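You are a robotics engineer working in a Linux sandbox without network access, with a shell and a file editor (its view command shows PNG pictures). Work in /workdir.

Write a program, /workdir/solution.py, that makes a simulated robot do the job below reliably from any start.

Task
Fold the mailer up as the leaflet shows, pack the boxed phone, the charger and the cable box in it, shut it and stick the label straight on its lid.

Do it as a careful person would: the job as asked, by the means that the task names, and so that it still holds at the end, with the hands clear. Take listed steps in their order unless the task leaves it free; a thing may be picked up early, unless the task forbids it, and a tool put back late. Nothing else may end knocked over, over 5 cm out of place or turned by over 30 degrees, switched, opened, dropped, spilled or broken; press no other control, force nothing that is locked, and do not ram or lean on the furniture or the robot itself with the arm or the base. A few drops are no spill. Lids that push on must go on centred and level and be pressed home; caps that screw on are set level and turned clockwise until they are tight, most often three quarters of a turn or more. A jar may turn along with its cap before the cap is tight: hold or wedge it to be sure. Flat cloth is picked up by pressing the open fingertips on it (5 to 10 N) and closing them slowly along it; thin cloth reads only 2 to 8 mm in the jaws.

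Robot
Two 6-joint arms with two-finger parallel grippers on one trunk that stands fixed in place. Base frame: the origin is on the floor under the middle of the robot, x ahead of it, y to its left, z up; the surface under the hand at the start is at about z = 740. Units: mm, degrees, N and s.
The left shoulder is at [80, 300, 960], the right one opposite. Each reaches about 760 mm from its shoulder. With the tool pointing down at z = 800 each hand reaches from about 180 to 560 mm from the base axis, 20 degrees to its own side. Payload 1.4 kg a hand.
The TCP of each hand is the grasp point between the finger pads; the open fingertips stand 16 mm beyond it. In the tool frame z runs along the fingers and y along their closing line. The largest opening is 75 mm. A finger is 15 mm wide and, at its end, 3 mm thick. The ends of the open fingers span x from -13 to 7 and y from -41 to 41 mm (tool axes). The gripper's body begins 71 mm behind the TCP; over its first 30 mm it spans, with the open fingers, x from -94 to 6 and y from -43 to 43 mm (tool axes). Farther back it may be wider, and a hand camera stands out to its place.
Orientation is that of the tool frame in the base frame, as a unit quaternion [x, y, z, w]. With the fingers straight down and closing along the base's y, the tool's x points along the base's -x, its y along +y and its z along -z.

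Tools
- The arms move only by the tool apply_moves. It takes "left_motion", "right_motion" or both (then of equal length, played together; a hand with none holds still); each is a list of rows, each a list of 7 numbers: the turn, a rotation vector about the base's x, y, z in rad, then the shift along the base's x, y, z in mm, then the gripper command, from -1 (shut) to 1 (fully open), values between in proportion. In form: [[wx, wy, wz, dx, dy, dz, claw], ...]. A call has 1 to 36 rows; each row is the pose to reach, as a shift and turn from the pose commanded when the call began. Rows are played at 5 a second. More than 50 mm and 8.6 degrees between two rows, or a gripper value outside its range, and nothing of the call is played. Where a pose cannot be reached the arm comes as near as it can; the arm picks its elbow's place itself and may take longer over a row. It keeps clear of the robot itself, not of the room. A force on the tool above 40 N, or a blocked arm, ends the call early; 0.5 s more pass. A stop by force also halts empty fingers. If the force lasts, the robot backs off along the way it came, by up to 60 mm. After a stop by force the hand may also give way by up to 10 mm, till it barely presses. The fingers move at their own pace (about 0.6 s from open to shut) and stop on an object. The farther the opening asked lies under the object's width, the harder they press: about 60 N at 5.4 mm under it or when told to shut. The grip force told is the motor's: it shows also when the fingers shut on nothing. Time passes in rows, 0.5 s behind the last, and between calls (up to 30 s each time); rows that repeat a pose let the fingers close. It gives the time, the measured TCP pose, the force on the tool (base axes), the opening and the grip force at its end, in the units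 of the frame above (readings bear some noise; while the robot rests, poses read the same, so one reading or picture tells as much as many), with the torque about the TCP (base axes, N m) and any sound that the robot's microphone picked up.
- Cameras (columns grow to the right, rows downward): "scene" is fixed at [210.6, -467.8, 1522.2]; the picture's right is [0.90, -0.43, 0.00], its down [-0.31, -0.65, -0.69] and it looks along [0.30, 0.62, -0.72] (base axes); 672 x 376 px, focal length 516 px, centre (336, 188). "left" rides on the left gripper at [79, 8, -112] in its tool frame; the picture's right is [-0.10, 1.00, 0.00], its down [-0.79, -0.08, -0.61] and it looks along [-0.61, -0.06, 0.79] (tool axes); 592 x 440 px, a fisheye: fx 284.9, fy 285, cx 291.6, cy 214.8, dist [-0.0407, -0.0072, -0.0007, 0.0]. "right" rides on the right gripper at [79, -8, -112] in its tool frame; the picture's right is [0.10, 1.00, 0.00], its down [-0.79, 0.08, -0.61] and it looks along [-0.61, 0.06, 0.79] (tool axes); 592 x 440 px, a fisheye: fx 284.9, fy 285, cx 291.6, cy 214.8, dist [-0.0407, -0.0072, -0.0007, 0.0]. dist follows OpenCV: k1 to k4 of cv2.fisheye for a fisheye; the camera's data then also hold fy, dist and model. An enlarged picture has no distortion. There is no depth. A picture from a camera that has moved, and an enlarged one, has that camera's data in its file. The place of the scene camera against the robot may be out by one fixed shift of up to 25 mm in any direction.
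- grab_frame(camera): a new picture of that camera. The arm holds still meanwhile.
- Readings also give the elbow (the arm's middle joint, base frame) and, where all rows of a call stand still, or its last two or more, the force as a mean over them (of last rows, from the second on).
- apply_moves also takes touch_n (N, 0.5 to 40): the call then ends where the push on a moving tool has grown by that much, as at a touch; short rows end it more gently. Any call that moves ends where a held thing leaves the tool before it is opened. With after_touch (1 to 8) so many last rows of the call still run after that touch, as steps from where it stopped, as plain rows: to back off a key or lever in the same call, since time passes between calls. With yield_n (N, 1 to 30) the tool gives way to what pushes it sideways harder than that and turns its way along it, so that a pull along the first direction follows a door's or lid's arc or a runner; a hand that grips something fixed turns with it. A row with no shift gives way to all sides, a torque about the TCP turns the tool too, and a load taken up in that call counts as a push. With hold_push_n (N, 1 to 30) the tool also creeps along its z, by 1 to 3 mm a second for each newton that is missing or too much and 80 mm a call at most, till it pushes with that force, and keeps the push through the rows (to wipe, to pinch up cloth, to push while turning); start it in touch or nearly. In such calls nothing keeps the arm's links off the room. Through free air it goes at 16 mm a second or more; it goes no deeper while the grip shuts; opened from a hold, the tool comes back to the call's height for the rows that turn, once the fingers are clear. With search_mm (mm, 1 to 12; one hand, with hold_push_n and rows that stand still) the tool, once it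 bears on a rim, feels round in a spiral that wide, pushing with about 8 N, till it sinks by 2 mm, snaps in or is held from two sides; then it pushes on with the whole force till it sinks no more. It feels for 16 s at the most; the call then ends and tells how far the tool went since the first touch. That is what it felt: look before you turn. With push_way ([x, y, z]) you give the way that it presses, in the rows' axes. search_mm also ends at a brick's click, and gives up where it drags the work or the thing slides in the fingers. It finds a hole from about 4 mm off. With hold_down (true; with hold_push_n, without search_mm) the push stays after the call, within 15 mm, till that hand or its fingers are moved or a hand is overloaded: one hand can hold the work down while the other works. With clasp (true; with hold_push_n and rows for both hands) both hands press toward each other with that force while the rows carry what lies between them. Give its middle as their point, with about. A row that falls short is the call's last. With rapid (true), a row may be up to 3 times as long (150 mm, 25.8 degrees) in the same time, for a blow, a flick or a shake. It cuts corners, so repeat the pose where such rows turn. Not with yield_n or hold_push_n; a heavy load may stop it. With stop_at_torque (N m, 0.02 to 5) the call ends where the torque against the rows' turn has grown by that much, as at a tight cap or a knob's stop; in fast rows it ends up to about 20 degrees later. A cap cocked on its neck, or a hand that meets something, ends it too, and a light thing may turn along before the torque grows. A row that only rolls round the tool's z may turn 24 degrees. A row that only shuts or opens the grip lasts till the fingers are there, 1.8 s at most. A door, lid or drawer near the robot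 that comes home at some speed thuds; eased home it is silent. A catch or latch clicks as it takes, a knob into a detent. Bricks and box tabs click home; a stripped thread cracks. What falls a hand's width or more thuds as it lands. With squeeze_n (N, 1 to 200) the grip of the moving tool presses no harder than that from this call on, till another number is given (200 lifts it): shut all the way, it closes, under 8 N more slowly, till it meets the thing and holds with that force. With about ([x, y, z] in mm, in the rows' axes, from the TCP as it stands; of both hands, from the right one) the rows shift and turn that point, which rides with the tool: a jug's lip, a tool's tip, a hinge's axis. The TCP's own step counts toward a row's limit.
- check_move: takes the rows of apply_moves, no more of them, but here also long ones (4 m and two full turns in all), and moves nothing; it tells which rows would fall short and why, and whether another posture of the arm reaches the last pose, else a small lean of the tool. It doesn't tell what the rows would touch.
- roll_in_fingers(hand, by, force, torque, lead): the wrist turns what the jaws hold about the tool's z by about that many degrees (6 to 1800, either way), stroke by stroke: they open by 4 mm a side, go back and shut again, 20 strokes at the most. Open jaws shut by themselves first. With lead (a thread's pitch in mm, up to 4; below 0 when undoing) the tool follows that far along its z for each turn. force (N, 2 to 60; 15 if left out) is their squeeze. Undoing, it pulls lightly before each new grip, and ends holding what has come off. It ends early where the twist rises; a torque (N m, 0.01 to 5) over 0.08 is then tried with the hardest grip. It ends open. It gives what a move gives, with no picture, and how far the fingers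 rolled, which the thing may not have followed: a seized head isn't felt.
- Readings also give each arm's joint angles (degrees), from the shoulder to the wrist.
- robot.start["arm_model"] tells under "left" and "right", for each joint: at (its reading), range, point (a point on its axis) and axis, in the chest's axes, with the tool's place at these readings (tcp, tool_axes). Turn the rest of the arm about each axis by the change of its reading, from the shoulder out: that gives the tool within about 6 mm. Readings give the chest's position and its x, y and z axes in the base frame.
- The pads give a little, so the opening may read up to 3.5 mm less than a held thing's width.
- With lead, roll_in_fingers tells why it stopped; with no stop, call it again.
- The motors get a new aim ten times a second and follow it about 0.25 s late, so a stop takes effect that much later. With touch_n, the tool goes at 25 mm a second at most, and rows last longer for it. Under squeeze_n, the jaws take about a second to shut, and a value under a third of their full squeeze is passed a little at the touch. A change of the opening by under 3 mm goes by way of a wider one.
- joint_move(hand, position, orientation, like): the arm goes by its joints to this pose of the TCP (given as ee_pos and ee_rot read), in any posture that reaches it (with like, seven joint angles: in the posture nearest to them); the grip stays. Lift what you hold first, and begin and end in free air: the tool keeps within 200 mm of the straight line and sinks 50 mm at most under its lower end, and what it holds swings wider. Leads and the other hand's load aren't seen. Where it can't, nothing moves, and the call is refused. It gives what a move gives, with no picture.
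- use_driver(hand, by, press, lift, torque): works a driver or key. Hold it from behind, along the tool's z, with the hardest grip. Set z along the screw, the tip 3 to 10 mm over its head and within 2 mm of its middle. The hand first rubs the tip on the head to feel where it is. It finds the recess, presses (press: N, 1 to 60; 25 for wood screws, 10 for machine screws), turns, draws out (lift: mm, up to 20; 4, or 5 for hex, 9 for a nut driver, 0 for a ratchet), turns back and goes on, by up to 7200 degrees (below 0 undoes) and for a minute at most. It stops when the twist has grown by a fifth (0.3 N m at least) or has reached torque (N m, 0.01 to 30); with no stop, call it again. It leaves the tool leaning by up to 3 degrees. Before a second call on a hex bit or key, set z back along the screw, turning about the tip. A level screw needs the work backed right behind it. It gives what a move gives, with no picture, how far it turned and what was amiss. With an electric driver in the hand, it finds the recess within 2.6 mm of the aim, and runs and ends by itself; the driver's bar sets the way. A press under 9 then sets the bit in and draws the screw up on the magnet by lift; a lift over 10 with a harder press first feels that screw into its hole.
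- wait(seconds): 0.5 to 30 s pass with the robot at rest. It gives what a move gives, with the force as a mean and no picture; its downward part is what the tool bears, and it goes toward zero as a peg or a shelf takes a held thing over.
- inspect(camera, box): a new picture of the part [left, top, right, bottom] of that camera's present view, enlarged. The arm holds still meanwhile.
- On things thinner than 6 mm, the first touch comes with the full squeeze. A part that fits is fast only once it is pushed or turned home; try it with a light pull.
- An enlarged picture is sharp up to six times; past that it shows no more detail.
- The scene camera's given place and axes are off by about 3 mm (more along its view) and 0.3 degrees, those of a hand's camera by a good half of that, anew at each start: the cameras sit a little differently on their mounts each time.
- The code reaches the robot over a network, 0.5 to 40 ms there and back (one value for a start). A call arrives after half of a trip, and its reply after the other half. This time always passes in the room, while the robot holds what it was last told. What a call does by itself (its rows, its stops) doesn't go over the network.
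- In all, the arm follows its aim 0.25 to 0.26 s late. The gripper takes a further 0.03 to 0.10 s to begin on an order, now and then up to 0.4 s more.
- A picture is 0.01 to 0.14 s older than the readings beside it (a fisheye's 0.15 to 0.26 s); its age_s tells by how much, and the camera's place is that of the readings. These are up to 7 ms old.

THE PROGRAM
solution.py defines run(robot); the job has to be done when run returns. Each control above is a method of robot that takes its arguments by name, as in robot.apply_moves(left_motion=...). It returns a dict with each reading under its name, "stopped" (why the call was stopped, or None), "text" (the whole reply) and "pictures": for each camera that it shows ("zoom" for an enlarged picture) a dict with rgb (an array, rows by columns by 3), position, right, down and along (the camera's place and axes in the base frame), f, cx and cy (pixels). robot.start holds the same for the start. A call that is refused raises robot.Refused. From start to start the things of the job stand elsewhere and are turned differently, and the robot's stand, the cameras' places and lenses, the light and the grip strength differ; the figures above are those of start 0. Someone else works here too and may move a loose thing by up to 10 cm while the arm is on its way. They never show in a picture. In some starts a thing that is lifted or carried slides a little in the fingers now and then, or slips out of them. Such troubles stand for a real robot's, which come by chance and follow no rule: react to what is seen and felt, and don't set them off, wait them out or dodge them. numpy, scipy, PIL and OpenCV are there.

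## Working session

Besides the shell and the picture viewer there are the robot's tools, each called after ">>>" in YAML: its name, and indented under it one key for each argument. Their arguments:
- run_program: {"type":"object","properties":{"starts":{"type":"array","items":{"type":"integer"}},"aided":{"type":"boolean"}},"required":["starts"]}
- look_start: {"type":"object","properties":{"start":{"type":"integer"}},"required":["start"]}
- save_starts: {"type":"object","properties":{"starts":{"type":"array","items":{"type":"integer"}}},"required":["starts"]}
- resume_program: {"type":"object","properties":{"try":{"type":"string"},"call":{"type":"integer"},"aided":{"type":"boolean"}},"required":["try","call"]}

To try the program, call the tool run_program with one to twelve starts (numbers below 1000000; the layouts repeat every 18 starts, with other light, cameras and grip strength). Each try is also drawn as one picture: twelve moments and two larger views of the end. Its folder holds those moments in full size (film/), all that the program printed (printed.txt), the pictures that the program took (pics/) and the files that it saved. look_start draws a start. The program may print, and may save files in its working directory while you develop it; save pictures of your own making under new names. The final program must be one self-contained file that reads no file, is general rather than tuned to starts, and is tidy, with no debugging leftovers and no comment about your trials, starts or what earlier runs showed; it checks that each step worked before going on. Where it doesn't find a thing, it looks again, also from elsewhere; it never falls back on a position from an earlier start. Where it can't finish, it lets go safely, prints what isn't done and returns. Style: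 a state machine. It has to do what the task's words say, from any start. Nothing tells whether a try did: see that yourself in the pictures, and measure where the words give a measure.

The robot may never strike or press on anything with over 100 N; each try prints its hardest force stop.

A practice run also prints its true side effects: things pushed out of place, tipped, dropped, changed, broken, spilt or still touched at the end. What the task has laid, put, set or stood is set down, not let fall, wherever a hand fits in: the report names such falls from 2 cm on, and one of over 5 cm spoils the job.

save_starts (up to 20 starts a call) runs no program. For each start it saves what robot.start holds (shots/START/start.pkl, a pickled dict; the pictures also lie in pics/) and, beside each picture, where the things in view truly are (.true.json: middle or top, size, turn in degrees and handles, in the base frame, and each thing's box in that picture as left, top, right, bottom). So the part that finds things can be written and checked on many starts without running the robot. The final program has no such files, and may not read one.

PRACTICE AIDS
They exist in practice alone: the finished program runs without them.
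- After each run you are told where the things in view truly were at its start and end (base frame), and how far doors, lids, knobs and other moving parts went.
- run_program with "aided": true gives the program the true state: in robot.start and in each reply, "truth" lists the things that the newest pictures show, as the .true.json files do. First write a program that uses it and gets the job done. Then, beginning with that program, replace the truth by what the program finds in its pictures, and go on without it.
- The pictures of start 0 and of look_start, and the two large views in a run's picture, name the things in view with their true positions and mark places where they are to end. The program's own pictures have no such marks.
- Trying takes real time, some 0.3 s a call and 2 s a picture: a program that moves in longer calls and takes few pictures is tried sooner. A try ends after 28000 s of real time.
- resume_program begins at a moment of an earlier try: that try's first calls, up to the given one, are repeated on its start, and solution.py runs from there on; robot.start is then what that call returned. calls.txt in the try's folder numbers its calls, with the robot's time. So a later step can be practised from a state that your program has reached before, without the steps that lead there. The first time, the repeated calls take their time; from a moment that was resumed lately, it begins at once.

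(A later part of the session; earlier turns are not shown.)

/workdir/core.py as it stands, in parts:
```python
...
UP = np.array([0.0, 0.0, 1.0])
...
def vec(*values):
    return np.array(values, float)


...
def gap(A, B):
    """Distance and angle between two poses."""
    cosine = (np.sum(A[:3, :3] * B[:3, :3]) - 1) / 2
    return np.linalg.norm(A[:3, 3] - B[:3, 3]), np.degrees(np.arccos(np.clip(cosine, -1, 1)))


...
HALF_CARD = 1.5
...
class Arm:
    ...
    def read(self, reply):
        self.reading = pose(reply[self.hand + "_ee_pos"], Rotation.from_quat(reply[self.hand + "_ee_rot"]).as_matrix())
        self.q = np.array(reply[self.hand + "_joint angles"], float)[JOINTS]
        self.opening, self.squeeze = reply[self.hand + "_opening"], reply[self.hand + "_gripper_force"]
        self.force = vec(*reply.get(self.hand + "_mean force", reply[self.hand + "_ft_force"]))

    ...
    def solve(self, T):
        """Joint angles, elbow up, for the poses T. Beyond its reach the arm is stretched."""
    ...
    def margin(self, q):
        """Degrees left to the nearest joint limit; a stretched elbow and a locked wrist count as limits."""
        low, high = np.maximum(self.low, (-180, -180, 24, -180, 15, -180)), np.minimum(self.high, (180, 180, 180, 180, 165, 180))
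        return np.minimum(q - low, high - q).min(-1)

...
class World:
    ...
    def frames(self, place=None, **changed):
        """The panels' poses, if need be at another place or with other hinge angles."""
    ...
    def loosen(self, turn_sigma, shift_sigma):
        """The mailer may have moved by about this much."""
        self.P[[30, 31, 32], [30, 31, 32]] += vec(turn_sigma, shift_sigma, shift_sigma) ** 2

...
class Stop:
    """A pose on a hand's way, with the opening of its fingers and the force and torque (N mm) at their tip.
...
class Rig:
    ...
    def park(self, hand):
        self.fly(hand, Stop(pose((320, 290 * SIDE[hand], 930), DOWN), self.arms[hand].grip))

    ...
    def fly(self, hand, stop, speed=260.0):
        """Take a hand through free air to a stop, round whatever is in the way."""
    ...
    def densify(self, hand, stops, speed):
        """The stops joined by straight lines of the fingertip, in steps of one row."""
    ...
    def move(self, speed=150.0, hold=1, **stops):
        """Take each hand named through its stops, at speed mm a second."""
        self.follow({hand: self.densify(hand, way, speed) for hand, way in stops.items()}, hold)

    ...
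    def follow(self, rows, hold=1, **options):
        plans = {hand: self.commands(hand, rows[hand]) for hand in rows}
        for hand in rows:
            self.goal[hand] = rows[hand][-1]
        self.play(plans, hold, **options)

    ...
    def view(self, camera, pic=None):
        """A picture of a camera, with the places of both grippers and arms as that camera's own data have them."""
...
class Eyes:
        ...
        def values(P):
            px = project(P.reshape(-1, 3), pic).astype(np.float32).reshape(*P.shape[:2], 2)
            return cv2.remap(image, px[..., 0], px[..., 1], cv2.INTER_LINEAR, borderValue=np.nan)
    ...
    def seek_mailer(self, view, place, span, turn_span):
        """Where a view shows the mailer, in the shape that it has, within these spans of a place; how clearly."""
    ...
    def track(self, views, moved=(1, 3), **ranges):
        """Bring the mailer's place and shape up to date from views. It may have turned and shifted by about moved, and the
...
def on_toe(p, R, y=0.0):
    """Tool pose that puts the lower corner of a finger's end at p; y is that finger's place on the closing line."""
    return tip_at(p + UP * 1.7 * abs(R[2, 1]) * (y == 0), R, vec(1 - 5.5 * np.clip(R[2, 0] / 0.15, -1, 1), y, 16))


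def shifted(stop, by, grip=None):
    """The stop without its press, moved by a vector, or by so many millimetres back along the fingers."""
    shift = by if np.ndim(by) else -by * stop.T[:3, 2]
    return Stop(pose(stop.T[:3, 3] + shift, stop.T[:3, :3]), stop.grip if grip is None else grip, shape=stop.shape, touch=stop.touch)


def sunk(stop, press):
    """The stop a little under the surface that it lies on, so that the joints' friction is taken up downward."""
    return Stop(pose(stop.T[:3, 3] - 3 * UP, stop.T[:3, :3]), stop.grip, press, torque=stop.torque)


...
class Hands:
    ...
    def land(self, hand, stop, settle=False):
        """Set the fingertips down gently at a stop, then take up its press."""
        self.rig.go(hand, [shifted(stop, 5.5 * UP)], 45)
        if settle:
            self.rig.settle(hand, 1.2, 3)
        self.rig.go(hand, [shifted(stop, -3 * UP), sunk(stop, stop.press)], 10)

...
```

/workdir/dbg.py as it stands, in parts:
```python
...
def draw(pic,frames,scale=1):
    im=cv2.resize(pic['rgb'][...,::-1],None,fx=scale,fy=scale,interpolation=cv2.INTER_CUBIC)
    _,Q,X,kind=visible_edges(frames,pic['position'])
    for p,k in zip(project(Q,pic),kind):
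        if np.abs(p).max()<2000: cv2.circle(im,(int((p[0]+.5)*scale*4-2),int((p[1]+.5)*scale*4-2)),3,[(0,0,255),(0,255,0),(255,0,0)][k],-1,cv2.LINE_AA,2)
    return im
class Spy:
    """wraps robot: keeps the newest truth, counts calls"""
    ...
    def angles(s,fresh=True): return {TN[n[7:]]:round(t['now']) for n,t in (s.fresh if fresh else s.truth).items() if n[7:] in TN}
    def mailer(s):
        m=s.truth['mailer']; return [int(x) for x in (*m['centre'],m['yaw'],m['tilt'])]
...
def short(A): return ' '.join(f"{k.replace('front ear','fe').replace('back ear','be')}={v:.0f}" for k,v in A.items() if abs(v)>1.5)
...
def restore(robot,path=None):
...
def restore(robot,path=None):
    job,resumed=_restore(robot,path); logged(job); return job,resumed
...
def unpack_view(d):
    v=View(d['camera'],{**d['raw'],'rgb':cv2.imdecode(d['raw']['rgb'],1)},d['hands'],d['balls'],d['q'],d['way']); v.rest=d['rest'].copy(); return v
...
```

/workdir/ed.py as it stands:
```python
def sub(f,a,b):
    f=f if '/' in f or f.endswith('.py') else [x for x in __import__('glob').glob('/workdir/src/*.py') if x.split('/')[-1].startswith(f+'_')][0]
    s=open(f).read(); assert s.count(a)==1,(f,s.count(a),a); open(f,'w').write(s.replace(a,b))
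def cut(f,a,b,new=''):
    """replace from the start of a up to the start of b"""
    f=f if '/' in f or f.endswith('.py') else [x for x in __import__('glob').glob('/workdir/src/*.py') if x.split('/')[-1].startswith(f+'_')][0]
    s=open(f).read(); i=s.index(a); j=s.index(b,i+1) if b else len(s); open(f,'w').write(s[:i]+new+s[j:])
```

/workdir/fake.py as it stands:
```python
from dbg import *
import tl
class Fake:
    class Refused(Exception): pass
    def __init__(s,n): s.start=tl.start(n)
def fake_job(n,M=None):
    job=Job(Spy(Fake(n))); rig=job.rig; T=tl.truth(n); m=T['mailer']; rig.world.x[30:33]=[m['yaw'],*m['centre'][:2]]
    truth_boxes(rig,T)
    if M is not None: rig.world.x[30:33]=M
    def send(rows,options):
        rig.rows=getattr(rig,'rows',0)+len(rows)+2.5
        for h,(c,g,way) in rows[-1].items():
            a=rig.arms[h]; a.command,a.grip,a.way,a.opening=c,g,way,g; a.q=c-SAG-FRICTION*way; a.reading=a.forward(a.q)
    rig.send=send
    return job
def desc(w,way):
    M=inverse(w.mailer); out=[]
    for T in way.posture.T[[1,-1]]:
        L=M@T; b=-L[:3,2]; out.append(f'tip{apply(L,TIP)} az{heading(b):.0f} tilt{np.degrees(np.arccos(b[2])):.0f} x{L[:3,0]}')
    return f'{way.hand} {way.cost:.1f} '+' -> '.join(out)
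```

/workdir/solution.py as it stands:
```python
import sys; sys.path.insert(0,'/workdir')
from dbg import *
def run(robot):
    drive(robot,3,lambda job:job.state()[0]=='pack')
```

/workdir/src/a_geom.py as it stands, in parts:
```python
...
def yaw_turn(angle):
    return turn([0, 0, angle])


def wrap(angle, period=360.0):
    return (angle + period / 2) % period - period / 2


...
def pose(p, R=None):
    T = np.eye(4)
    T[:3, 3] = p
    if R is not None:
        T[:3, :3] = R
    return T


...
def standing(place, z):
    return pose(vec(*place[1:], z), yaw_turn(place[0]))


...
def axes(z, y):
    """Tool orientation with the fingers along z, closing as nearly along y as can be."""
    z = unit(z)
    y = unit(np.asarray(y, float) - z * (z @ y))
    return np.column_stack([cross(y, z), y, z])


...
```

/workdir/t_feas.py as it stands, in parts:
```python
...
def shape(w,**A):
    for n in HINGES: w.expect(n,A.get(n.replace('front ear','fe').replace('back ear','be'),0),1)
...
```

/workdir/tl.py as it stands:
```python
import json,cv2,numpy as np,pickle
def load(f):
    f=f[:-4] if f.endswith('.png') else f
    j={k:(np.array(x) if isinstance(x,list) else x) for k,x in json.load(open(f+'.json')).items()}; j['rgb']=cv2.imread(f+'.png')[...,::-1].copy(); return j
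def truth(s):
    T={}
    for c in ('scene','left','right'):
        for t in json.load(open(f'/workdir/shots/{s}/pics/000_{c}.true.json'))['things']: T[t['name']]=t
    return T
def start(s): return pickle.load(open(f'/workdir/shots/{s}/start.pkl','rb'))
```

```bash
cd /workdir; grep -h -n "'back'" runs/06[0-5]_start10/solution.py | sort | uniq | cut -c1-330 | head -8
```

```text
10:    if min(w.angles['front'],w.angles['back'])<75: return
11:    if min(w.angles['front'],w.angles['back'])<75: return
12:      for wall,t in (('back',1),('front',-1)):
13:      for wall,t in (('back',1),('front',-1)):
8:    checkpoint(job,'back')
```

```bash
cd /workdir; cat > solution.py <<'EOF'
import sys; sys.path.insert(0,'/workdir')
from dbg import *
def run(robot):
    job,_=restore(robot); rig=job.rig; w=job.world; r=rig.robot; m=job.mover
    def drag(tag,grips,press,d,speed=50):
        rig.view('scene'); a=r.mailer(); w.x[30:33]=a[3],a[0]-3,a[1]; P0=w.place; rows={}; first={}
        for h,(u,v,roll,wide) in grips.items():
            L=on_toe(vec(u,v,HALF_CARD),yaw_turn(roll)@axes(-UP,(0,1,0)))
            st=[Stop(standing(P0+vec(*d)*f,w.table+HALF_CARD)@L,wide) for f in np.linspace(0,1,7)]
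            if (st[0].T[:3,0]@[-1,0,0])<0:
                for s in st: s.T=s.T@pose((0,0,0),yaw_turn(180))
            rig.fly(h,shifted(st[0],40)); m.land(h,Stop(st[0].T,wide,-press*UP)); first[h]=st
            rows[h]=[sunk(b,-press*UP+0.3*press*(b.T[:3,3]-a_.T[:3,3])/max(gap(a_.T,b.T)[0],0.7*gap(a_.T,b.T)[1])) for a_,b in zip(st,st[1:])]
        rig.follow({h:rig.densify(h,rows[h],speed) for h in rows},2)
        felt={h:rig.felt(h).round() for h in rows}
        rig.move(25,**{h:[shifted(first[h][-1],0),shifted(first[h][-1],8*UP)] for h in rows}); rig.move(100,**{h:[shifted(first[h][-1],60)] for h in rows})
        rig.view('scene'); b=r.mailer(); print(tag,press,d,'->',b[3]-a[3],b[0]-a[0],b[1]-a[1],*felt.values())
    for h in ('right','left'): rig.park(h)
    drag('base open',{'left':(0,0,0,64)},9,(0,-40,0))
    drag('base shut',{'left':(0,0,0,0)},9,(0,30,20))
    drag('ear open',{'left':(-120,-86,45,50)},9,(20,0,-20))
    drag('ear open',{'left':(-120,-86,45,50)},5,(-20,0,20))
    drag('inner open',{'left':(-190,0,0,70)},9,(20,0,0))
    drag('two',{'left':(-125,0,0,0),'right':(125,0,0,0)},7,(-20,-20,0))
    drag('two',{'left':(-190,0,0,0),'right':(60,0,0,0)},7,(25,0,0),80)
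EOF
```

```text
(no output)
```

>>> resume_program:
  try: "083_start8"
  call: 21
  aided: true

```text
start 8: the program crashed; ended at 32 s after 6 calls; force stops 0; side effects: wm box is still touched; picture: runs/084_start8/film.png
truly, at the start (base frame, mm): mailer middle [422.0, 51.0, 741.0], turned -93.0 degrees; boxed phone middle [392.0, 347.0, 750.0], turned 111.0 degrees; mailer inside top [426.0, 51.0, 743.0], turned -93.0 degrees; charger middle [522.0, 318.0, 753.0], turned -114.0 degrees; cable box middle [656.0, 274.0, 749.0], turned 95.0 degrees; label middle [496.0, -229.0, 815.0], turned -87.0 degrees; mailer right front ear middle [330.0, -62.0, 741.0], turned to -0.0 degrees (shut 90.0, open 0.0); mailer front wall middle [336.0, 56.0, 741.0], turned to 0.0 degrees (shut 90.0, open 0.0); mailer right outer wall middle [415.0, -75.0, 741.0], turned to -0.0 degrees (shut 90.0, open 0.0); mailer right wall top middle [413.0, -108.0, 741.0], turned to 0.0 degrees (shut 90.0, open 0.0); mailer right inner wall middle [411.0, -140.0, 741.0], turned to 0.0 degrees (shut 90.0, open 0.0); mailer left front ear middle [344.0, 174.0, 741.0], turned to -0.0 degrees (shut 90.0, open 0.0); mailer left inner wall middle [433.0, 242.0, 741.0], turned to 0.0 degrees (shut 90.0, open 0.0); mailer left wall top middle [431.0, 209.0, 741.0], turned to 0.0 degrees (shut 90.0, open 0.0); mailer left outer wall middle [430.0, 177.0, 741.0], turned to -0.0 degrees (shut 90.0, open 0.0); mailer right back ear middle [501.0, -72.0, 741.0], turned to 0.0 degrees (shut 90.0, open 0.0)
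truly, at the end (base frame, mm): mailer middle [422.0, 51.0, 741.0], turned -93.0 degrees; boxed phone middle [392.0, 347.0, 750.0], turned 111.0 degrees; mailer inside top [426.0, 51.0, 743.0], turned -93.0 degrees; charger middle [522.0, 318.0, 753.0], turned -114.0 degrees; cable box middle [656.0, 274.0, 749.0], turned 95.0 degrees; label middle [496.0, -229.0, 815.0], turned -87.0 degrees; mailer back wall middle [509.0, 46.0, 741.0], turned to -0.0 degrees (shut 90.0, open 0.0); mailer front wall middle [336.0, 56.0, 741.0], turned to 0.0 degrees (shut 90.0, open 0.0); mailer left outer wall middle [430.0, 177.0, 741.0], turned to 0.0 degrees (shut 90.0, open 0.0); mailer right outer wall middle [415.0, -75.0, 741.0], turned to 0.0 degrees (shut 90.0, open 0.0); mailer left back ear middle [515.0, 164.0, 741.0], turned to 0.0 degrees (shut 90.0, open 0.0); mailer right back ear middle [501.0, -72.0, 741.0], turned to 0.0 degrees (shut 90.0, open 0.0); mailer left front ear middle [344.0, 174.0, 741.0], turned to 0.0 degrees (shut 90.0, open 0.0); mailer right front ear middle [330.0, -62.0, 741.0], turned to 0.0 degrees (shut 90.0, open 0.0); mailer left wall top middle [431.0, 209.0, 742.0], turned to 0.0 degrees (shut 90.0, open 0.0); mailer right wall top middle [413.0, -108.0, 742.0], turned to -0.0 degrees (shut 90.0, open 0.0)
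truly, parts that move: mailer right front ear turns from 90 (shut) to 0 (open) degrees: -0 at the start, -0 to -0 on the way, 0 at the end; mailer front wall turns from 90 (shut) to 0 (open) degrees: 0 at the start, 0 to 0 on the way, 0 at the end; mailer right outer wall turns from 90 (shut) to 0 (open) degrees: -0 at the start, -0 to -0 on the way, 0 at the end; mailer right wall top turns from 90 (shut) to 0 (open) degrees: 0 at the start, 0 to 0 on the way, -0 at the end; mailer right inner wall turns from 90 (shut) to 0 (open) degrees: 0 at the start, 0 to 0 on the way, 0 at the end; mailer left front ear turns from 90 (shut) to 0 (open) degrees: -0 at the start, -0 to -0 on the way, 0 at the end; mailer left inner wall turns from 90 (shut) to 0 (open) degrees: 0 at the start, 0 to 0 on the way, 0 at the end; mailer left wall top turns from 90 (shut) to 0 (open) degrees: 0 at the start, 0 to 0 on the way, 0 at the end
Traceback (most recent call last):
  File "solution.py", line 19, in run
    drag('base open',{'left':(0,0,0,64)},9,(0,-40,0))
    ~~~~^^^^^^^^^^^^^^^^^^^^^^^^^^^^^^^^^^^^^^^^^^^^^
  File "solution.py", line 14, in drag
    rig.follow({h:rig.densify(h,rows[h],speed) for h in rows},2)
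    ~~~~~~~~~~^^^^^^^^^^^^^^^^^^^^^^^^^^^^^^^^^^^^^^^^^^^^^^^^^^
  File "/workdir/core.py", line 1049, in follow
    plans = {hand: self.commands(hand, rows[hand]) for hand in rows}
                   ~~~~~~~~~~~~~^^^^^^^^^^^^^^^^^^
  File "/workdir/core.py", line 1034, in commands
    raise Trouble(f"the {hand} arm cannot reach {row.T[:3, 3].round()}")
core.Trouble: the left arm cannot reach [379.  50. 756.]
```

```bash
cd /workdir; python - <<'EOF'
from ed import *
sub('solution.py',"""            if (st[0].T[:3,0]@[-1,0,0])<0:
""","""            mg=lambda F:rig.arms[h].margin(rig.arms[h].solve(np.array([s.T@F for s in st]))).min()
            if mg(pose((0,0,0),yaw_turn(180)))>mg(np.eye(4)):
""")
s=open('solution.py').read().replace("(0,0,0,64)","(0,0,90,64)").replace("(0,0,0,0)},9","(0,0,90,0)},9").replace("(-125,0,0,0)","(-125,0,90,0)").replace("(125,0,0,0)","(125,0,90,0)").replace("(-190,0,0,0)","(-190,0,90,0)").replace("(60,0,0,0)","(60,0,90,0)").replace("(-190,0,0,70)","(-190,0,20,70)")
s=s.replace("    def drag(tag","    def drag(*a):\n        try: drag_(*a)\n        except Trouble as e: print(a[0],e)\n    def drag_(tag")
open('solution.py','w').write(s)
EOF
```

```text
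(no output)
```

>>> resume_program:
  try: "083_start8"
  call: 21
  aided: true

```text
start 8: the program ran to its end; ended at 119 s after 64 calls; force stops 0; side effects: none; picture: runs/085_start8/film.png
truly, at the start (base frame, mm): mailer middle [422.0, 51.0, 741.0], turned -93.0 degrees; boxed phone middle [392.0, 347.0, 750.0], turned 111.0 degrees; mailer inside top [426.0, 51.0, 743.0], turned -93.0 degrees; charger middle [522.0, 318.0, 753.0], turned -114.0 degrees; cable box middle [656.0, 274.0, 749.0], turned 95.0 degrees; label middle [496.0, -229.0, 815.0], turned -87.0 degrees; mailer right front ear middle [330.0, -62.0, 741.0], turned to -0.0 degrees (shut 90.0, open 0.0); mailer front wall middle [336.0, 56.0, 741.0], turned to 0.0 degrees (shut 90.0, open 0.0); mailer right outer wall middle [415.0, -75.0, 741.0], turned to -0.0 degrees (shut 90.0, open 0.0); mailer right wall top middle [413.0, -108.0, 741.0], turned to 0.0 degrees (shut 90.0, open 0.0); mailer right inner wall middle [411.0, -140.0, 741.0], turned to 0.0 degrees (shut 90.0, open 0.0); mailer left front ear middle [344.0, 174.0, 741.0], turned to -0.0 degrees (shut 90.0, open 0.0); mailer left inner wall middle [433.0, 242.0, 741.0], turned to 0.0 degrees (shut 90.0, open 0.0); mailer left wall top middle [431.0, 209.0, 741.0], turned to 0.0 degrees (shut 90.0, open 0.0); mailer left outer wall middle [430.0, 177.0, 741.0], turned to -0.0 degrees (shut 90.0, open 0.0); mailer right back ear middle [501.0, -72.0, 741.0], turned to 0.0 degrees (shut 90.0, open 0.0)
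truly, at the end (base frame, mm): mailer middle [392.0, 49.0, 741.0], turned -78.0 degrees; boxed phone middle [392.0, 347.0, 750.0], turned 111.0 degrees; mailer inside top [396.0, 50.0, 743.0], turned -78.0 degrees; charger middle [522.0, 318.0, 753.0], turned -114.0 degrees; cable box middle [656.0, 274.0, 749.0], turned 95.0 degrees; label middle [496.0, -229.0, 815.0], turned -87.0 degrees; mailer left inner wall middle [353.0, 236.0, 742.0], turned to 0.0 degrees (shut 90.0, open 0.0); mailer left wall top middle [359.0, 205.0, 742.0], turned to -0.1 degrees (shut 90.0, open 0.0); mailer right outer wall middle [418.0, -74.0, 741.0], turned to -0.0 degrees (shut 90.0, open 0.0); mailer left front ear middle [284.0, 148.0, 742.0], turned to 0.2 degrees (shut 90.0, open 0.0); mailer left outer wall middle [366.0, 173.0, 742.0], turned to 0.0 degrees (shut 90.0, open 0.0); mailer right back ear middle [500.0, -49.0, 742.0], turned to 0.1 degrees (shut 90.0, open 0.0); mailer back wall middle [477.0, 67.0, 742.0], turned to 0.0 degrees (shut 90.0, open 0.0); mailer right wall top middle [424.0, -106.0, 742.0], turned to 0.4 degrees (shut 90.0, open 0.0); mailer right front ear middle [332.0, -84.0, 742.0], turned to 0.0 degrees (shut 90.0, open 0.0); mailer front wall middle [307.0, 32.0, 742.0], turned to 0.1 degrees (shut 90.0, open 0.0)
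truly, parts that move: mailer right front ear turns from 90 (shut) to 0 (open) degrees: -0 at the start, -0 to -0 on the way, 0 at the end; mailer front wall turns from 90 (shut) to 0 (open) degrees: 0 at the start, 0 to 0.2 on the way, 0.1 at the end; mailer right outer wall turns from 90 (shut) to 0 (open) degrees: -0 at the start, -0 to -0 on the way, -0 at the end; mailer right wall top turns from 90 (shut) to 0 (open) degrees: 0 at the start, 0 to 0.4 on the way, 0.4 at the end; mailer right inner wall turns from 90 (shut) to 0 (open) degrees: 0 at the start, 0 to 0 on the way, 0 at the end; mailer left front ear turns from 90 (shut) to 0 (open) degrees: -0 at the start, -0 to 0.2 on the way, 0.2 at the end; mailer left inner wall turns from 90 (shut) to 0 (open) degrees: 0 at the start, 0 to 0.3 on the way, 0 at the end; mailer left wall top turns from 90 (shut) to 0 (open) degrees: 0 at the start, -0.3 to 0.3 on the way, -0.1 at the end
base open 9 (0, -40, 0) -> 0 -25 1 [ -4.  -1. -10.]
base shut 9 (0, 30, 20) -> 0 16 10 [  3.   2. -10.]
ear open 9 (20, 0, -20) -> 15 -5 -21 [ -2.  -4. -12.]
ear open 5 (-20, 0, 20) -> -12 10 22 [ 2.  2. -7.]
inner open 9 (20, 0, 0) -> 12 -20 -14 [-3. -0. -9.]
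two 7 (-20, -20, 0) -> -10 -8 0 [ 3. -1. -8.] [-4.  1. -8.]
two 7 (25, 0, 0) -> 10 2 0 [-4. -3. -9.] [ 3.  1. -8.]
```

```bash
cd /workdir; grep -v "fly<" runs/085_start8/log.txt | grep -v "land<.*felt\[[-0-9 ]* -\?[012]\]" | sed 's/ | .* m\[/ m[/; s/ F[0-9]*//g' | cut -c1-150 | awk 'NR<=24'
```

```text
27 t31 land<drag_ L[0.3 1.1 0.7] e[0.3 1.1 2.2] felt[0 0 -10] o63.7/0 | m[422, 51][-93, 0]
28 t33 drag_<drag L[2.4 -25.7 1.1] e[0.3 14.2 2.6] felt[1 -3 -10] o63.7/0 | m[402, 51][-93, 0]
29 t35 drag_<drag L[0.8 -42.1 5.8] e[-1.3 -2.2 -3.7] felt[0 0 1] o64.0/0 | m[397, 52][-93, 0]
30 t36 drag_<drag L[1.4 -40.6 59.6] e[-0.7 -0.6 -1.9] felt[0 0 1] o64.0/0 | m[397, 52][-93, 0]
35 t41 land<drag_ L[-0.4 0.1 0.4] e[-0.4 0.1 1.9] felt[0 0 -10] | m[397, 52][-93, 0]
36 t44 drag_<drag L[-16.5 22.8 -0.4] e[5. -6.1 1.1] felt[-2 3 -10] | m[412, 62][-93, 0]
37 t45 drag_<drag L[-19.5 24.1 5.1] e[2.1 -4.8 -4.4] felt[-1 1 1] | m[413, 62][-93, 0]
38 t47 drag_<drag L[-23. 28.9 59.2] e[-1.4 -0. -2.3] felt[0 0 0] | m[413, 62][-93, 0]
43 t53 land<drag_ L[-120.2 -85.6 0.2] e[-0.2 0.4 1.7] felt[0 0 -10] o49.7/0 | m[413, 62][-93, 0]
44 t56 drag_<drag L[-70.2 -118. 1.5] e[-6.8 2.8 3. ] felt[4 -1 -12] o49.3/0 | m[409, 41][-78, 0]
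45 t58 drag_<drag L[-66.1 -117.7 9.4] e[-2.8 3.1 -0.1] felt[1 -1 -1] o49.7/0 | m[408, 41][-78, 0]
46 t60 drag_<drag L[-62.2 -119.5 62. ] e[1.1 1.3 0.5] felt[0 0 -1] o49.7/0 | m[408, 41][-78, 0]
51 t64 land<drag_ L[-122.2 -86.8 1.4] e[-2.2 -0.8 2.9] felt[0 0 -7] o49.7/0 | m[408, 41][-78, 0]
52 t68 drag_<drag L[-161.2 -39.7 0.2] e[0.6 -4.1 1.7] felt[-1 2 -7] o49.3/0 | m[418, 62][-89, 0]
53 t69 drag_<drag L[-161.3 -35.6 9.1] e[0.4 0. -0.4] felt[0 0 0] o49.7/0 | m[418, 63][-90, 0]
54 t71 drag_<drag L[-161.6 -34.9 62.2] e[0.1 0.7 0.7] felt[0 0 0] o49.7/0 | m[418, 63][-90, 0]
59 t77 land<drag_ L[-189. -0.5 -0.5] e[1. -0.5 1. ] felt[0 0 -10] o69.6/0 | m[418, 63][-90, 0]
60 t80 drag_<drag L[-177.1 -60.9 0.1] e[1.5 4.1 1.6] felt[0 -3 -9] o69.3/0 | m[400, 50][-78, 0]
61 t82 drag_<drag L[-175.9 -65.7 8.8] e[2.6 -0.8 -0.7] felt[-1 0 0] o69.6/0 | m[398, 49][-78, 0]
62 t83 drag_<drag L[-178.1 -64.7 60.8] e[0.4 0.3 -0.7] felt[0 0 0] o69.6/0 | m[398, 49][-78, 0]
67 t90 land<drag_ L[-126.9 -0.4 -0.1] e[-1.9 -0.4 1.4] felt[0 0 -8] | m[398, 49][-78, 0]
70 t96 land<drag_ L[-126.8 -0.3 -0.1] e[-1.8 -0.3 1.4] felt[0 0 -8] R[124.6 2.4 -0.2] e[-0.4 2.4 1.3] felt[0 0 -7] | m[398, 49][-78, 0]
71 t100 drag_<drag L[-125.2 19. -0.5] e[-3.5 -4.2 1. ] felt[1 3 -8] R[117.2 -43.6 0.2] e[3.9 18.7 1.7] felt[-2 -4 -8] | m[391, 49][-87, 0]
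72 t101 drag_<drag L[-122.4 23.2 8.5] e[-0.8 0. -1. ] felt[0 0 0] R[116.5 -60.9 8.1] e[3.2 1.5 -1.4] felt[-1 0 1] | m[390, 49][-88, 0]
```

```bash
cd /workdir; export OMP_NUM_THREADS=1
cat > tt.py <<'EOF'
"""replay recorded tracks: python tt.py RUN_startN call [draw]"""
from fake import *
import sys
def load(run,n):
    rec=pickle.load(open(f'runs/{run}/tr_{n:04d}.pkl','rb')); f=Fake(0); f.start={**f.start,'arm_model':rec['model']}
    job=Job(Spy(f)); w=job.world; w.x,w.P,w.tip_marks=rec['x'].copy(),rec['P'].copy(),rec['marks']
    return job,[unpack_view(d) for d in rec['views']],rec
def off(w,rec):
    m=rec['m']; return f'd[{wrap(w.x[30]-m[3]):.0f} {w.x[31]-m[0]:.0f} {w.x[32]-m[1]:.0f}] '+' '.join(f"{k}:{w.angles[k]:.0f}!{v}" for k,v in rec['true'].items() if abs(v-w.angles[k])>5)
def picture(w,views,scale=1):
    ims=[draw(w.pic(v),w.frames(),scale) for v in views]; h=max(i.shape[0] for i in ims)
    cv2.imwrite('tmp.png',np.hstack([np.pad(i,((0,h-i.shape[0]),(0,0),(0,0))) for i in ims]))
if __name__=='__main__':
    job,views,rec=load(sys.argv[1],int(sys.argv[2])); w=job.world; fit=w.fit
    def f(*a,**k):
        r=fit(*a,**k); print(r[0].sum(),r[1].sum(),off(w,rec)); picture(w,views); return r
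    w.fit=f; print(short(rec['true']),rec['m'],rec['ranges'],rec['moved'])
    try: job.eyes.track(views,rec['moved'],**rec['ranges'])
    except Trouble as e: print(e)
EOF
python tt.py 083_start10 32
```

```text
 [343, 3, 742, -92, 0] {} (5, 15)
40 672 d[-30 -52 -0] 
384 709 d[-1 2 -4] 
the mailer is not where or as it should be
```

View /workdir/tmp.png

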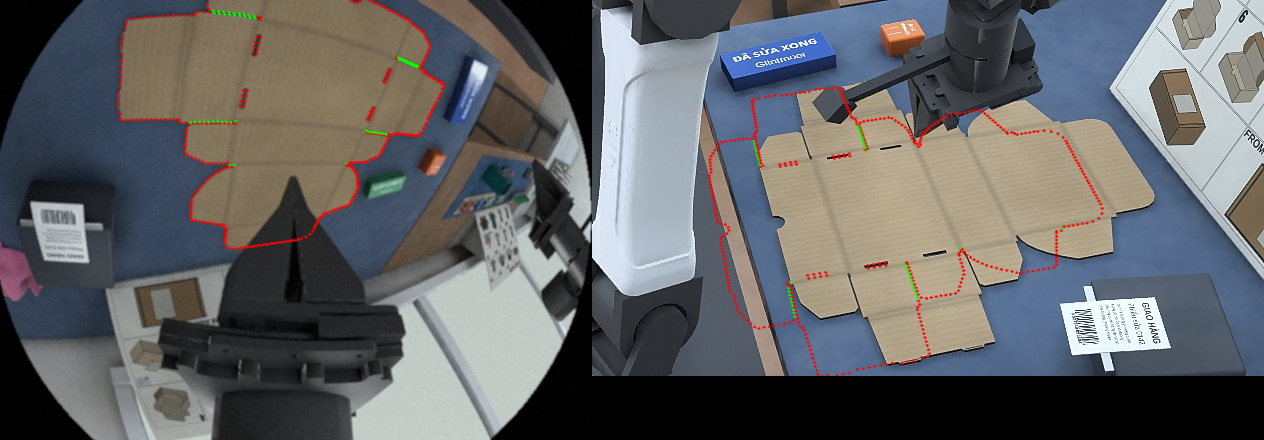

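```bash
cd /workdir; grep -h "track" runs/083_start*/log.txt | grep -v FAILED | awk '{split($3,a,"/"); printf "%d ", 100*a[1]/a[2]}' | tr ' ' '\n' | sort -n | awk '{v[NR]=$1} END {for(i=1;i<=12;i++) printf "%d ",v[i]; print "... median",v[int(NR/2)],NR}'; grep -h "track" runs/083_start10/log.txt
```

```text
69 77 77 78 80 81 82 84 84 84 86 86 ... median 98 201
  track 24  276/278 d[-0 -1 -3] 
  track 32 FAILED 383/709 d[-30 -29 -10] 
  track 35 FAILED 397/766 d[-30 -29 -10] 
  track 39 FAILED 382/745 d[-30 -29 -10] 
```

```bash
cd /workdir; export OMP_NUM_THREADS=1; cat > /tmp/a.py <<'EOF'
from tt import *
for s in (10,4,17,3,14,6,8,13):
    n=sorted(glob.glob(f'runs/083_start{s}/tr_*'))[0]; r=pickle.load(open(n,'rb')); print(s,r['x'][24:30],np.sqrt(np.diag(r['P'])[24:30]))
job,views,rec=load('083_start10',32); w=job.world; m=rec['m']; w.x[30:33]=m[3],m[0],m[1]-5; w.loosen(1,3)
print(w.fit(views[1:])[0].sum(),w.x[24:34])
for v in views: print(job.eyes.seek_mailer(v,rec['x'][30:33],128,40))
EOF
PYTHONPATH=. python /tmp/a.py
```

```text
Traceback (most recent call last):
  File "/tmp/a.py", line 1, in <module>
    from tt import *
  File "/workdir/tt.py", line 2, in <module>
    from fake import *
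  File "/workdir/fake.py", line 1, in <module>
    from dbg import *
  File "/workdir/dbg.py", line 1, in <module>
    from core import *
  File "/workdir/core.py", line 6, in <module>
    import cv2
ModuleNotFoundError: No module named 'cv2'
```

```bash
cd /workdir; export OMP_NUM_THREADS=1; echo $PYTHONPATH; cp /tmp/a.py ta.py; python ta.py
```

```text
10 [-0.2 -0.  -0.1 61.8  2.9 22.1] [ 0.3  0.3  0.3  6.8 11.3 10.4]
4 [ 0.2  0.1  0.1 12.1 -8.3  5.8] [0.2 0.2 0.2 3.8 2.5 4.6]
17 [-0.2 -0.1  0.2  9.4 -2.5  6. ] [0.2 0.2 0.2 3.9 2.2 3.3]
3 [ 0.1 -0.  -0.5 -7.  -1.9 13.5] [0.2 0.1 0.2 3.6 2.3 3.1]
14 [-0.1 -0.1  0.4 -6.  17.1  2.8] [0.2 0.2 0.2 4.3 2.6 5. ]
6 [  0.1  -0.1   0.1  -8.  -18.1  10.5] [0.3 0.2 0.2 5.7 5.1 4.8]
8 [-0.  -0.2  0.1 -2.   2.4 13.6] [0.1 0.2 0.2 3.3 2.4 3.1]
13 [-0.2  0.1 -0.2  1.6 14.9  4. ] [0.2 0.2 0.2 4.9 3.5 4.2]
35 [ -0.1   0.   -0.2  58.3   3.   26.5 -91.5 347.9  -4.3 739.1]
(array([-92. , 343. ,   2.7]), np.float32(0.5823311))
(array([-92. , 404. ,  18.7]), np.float32(0.5311797))
```

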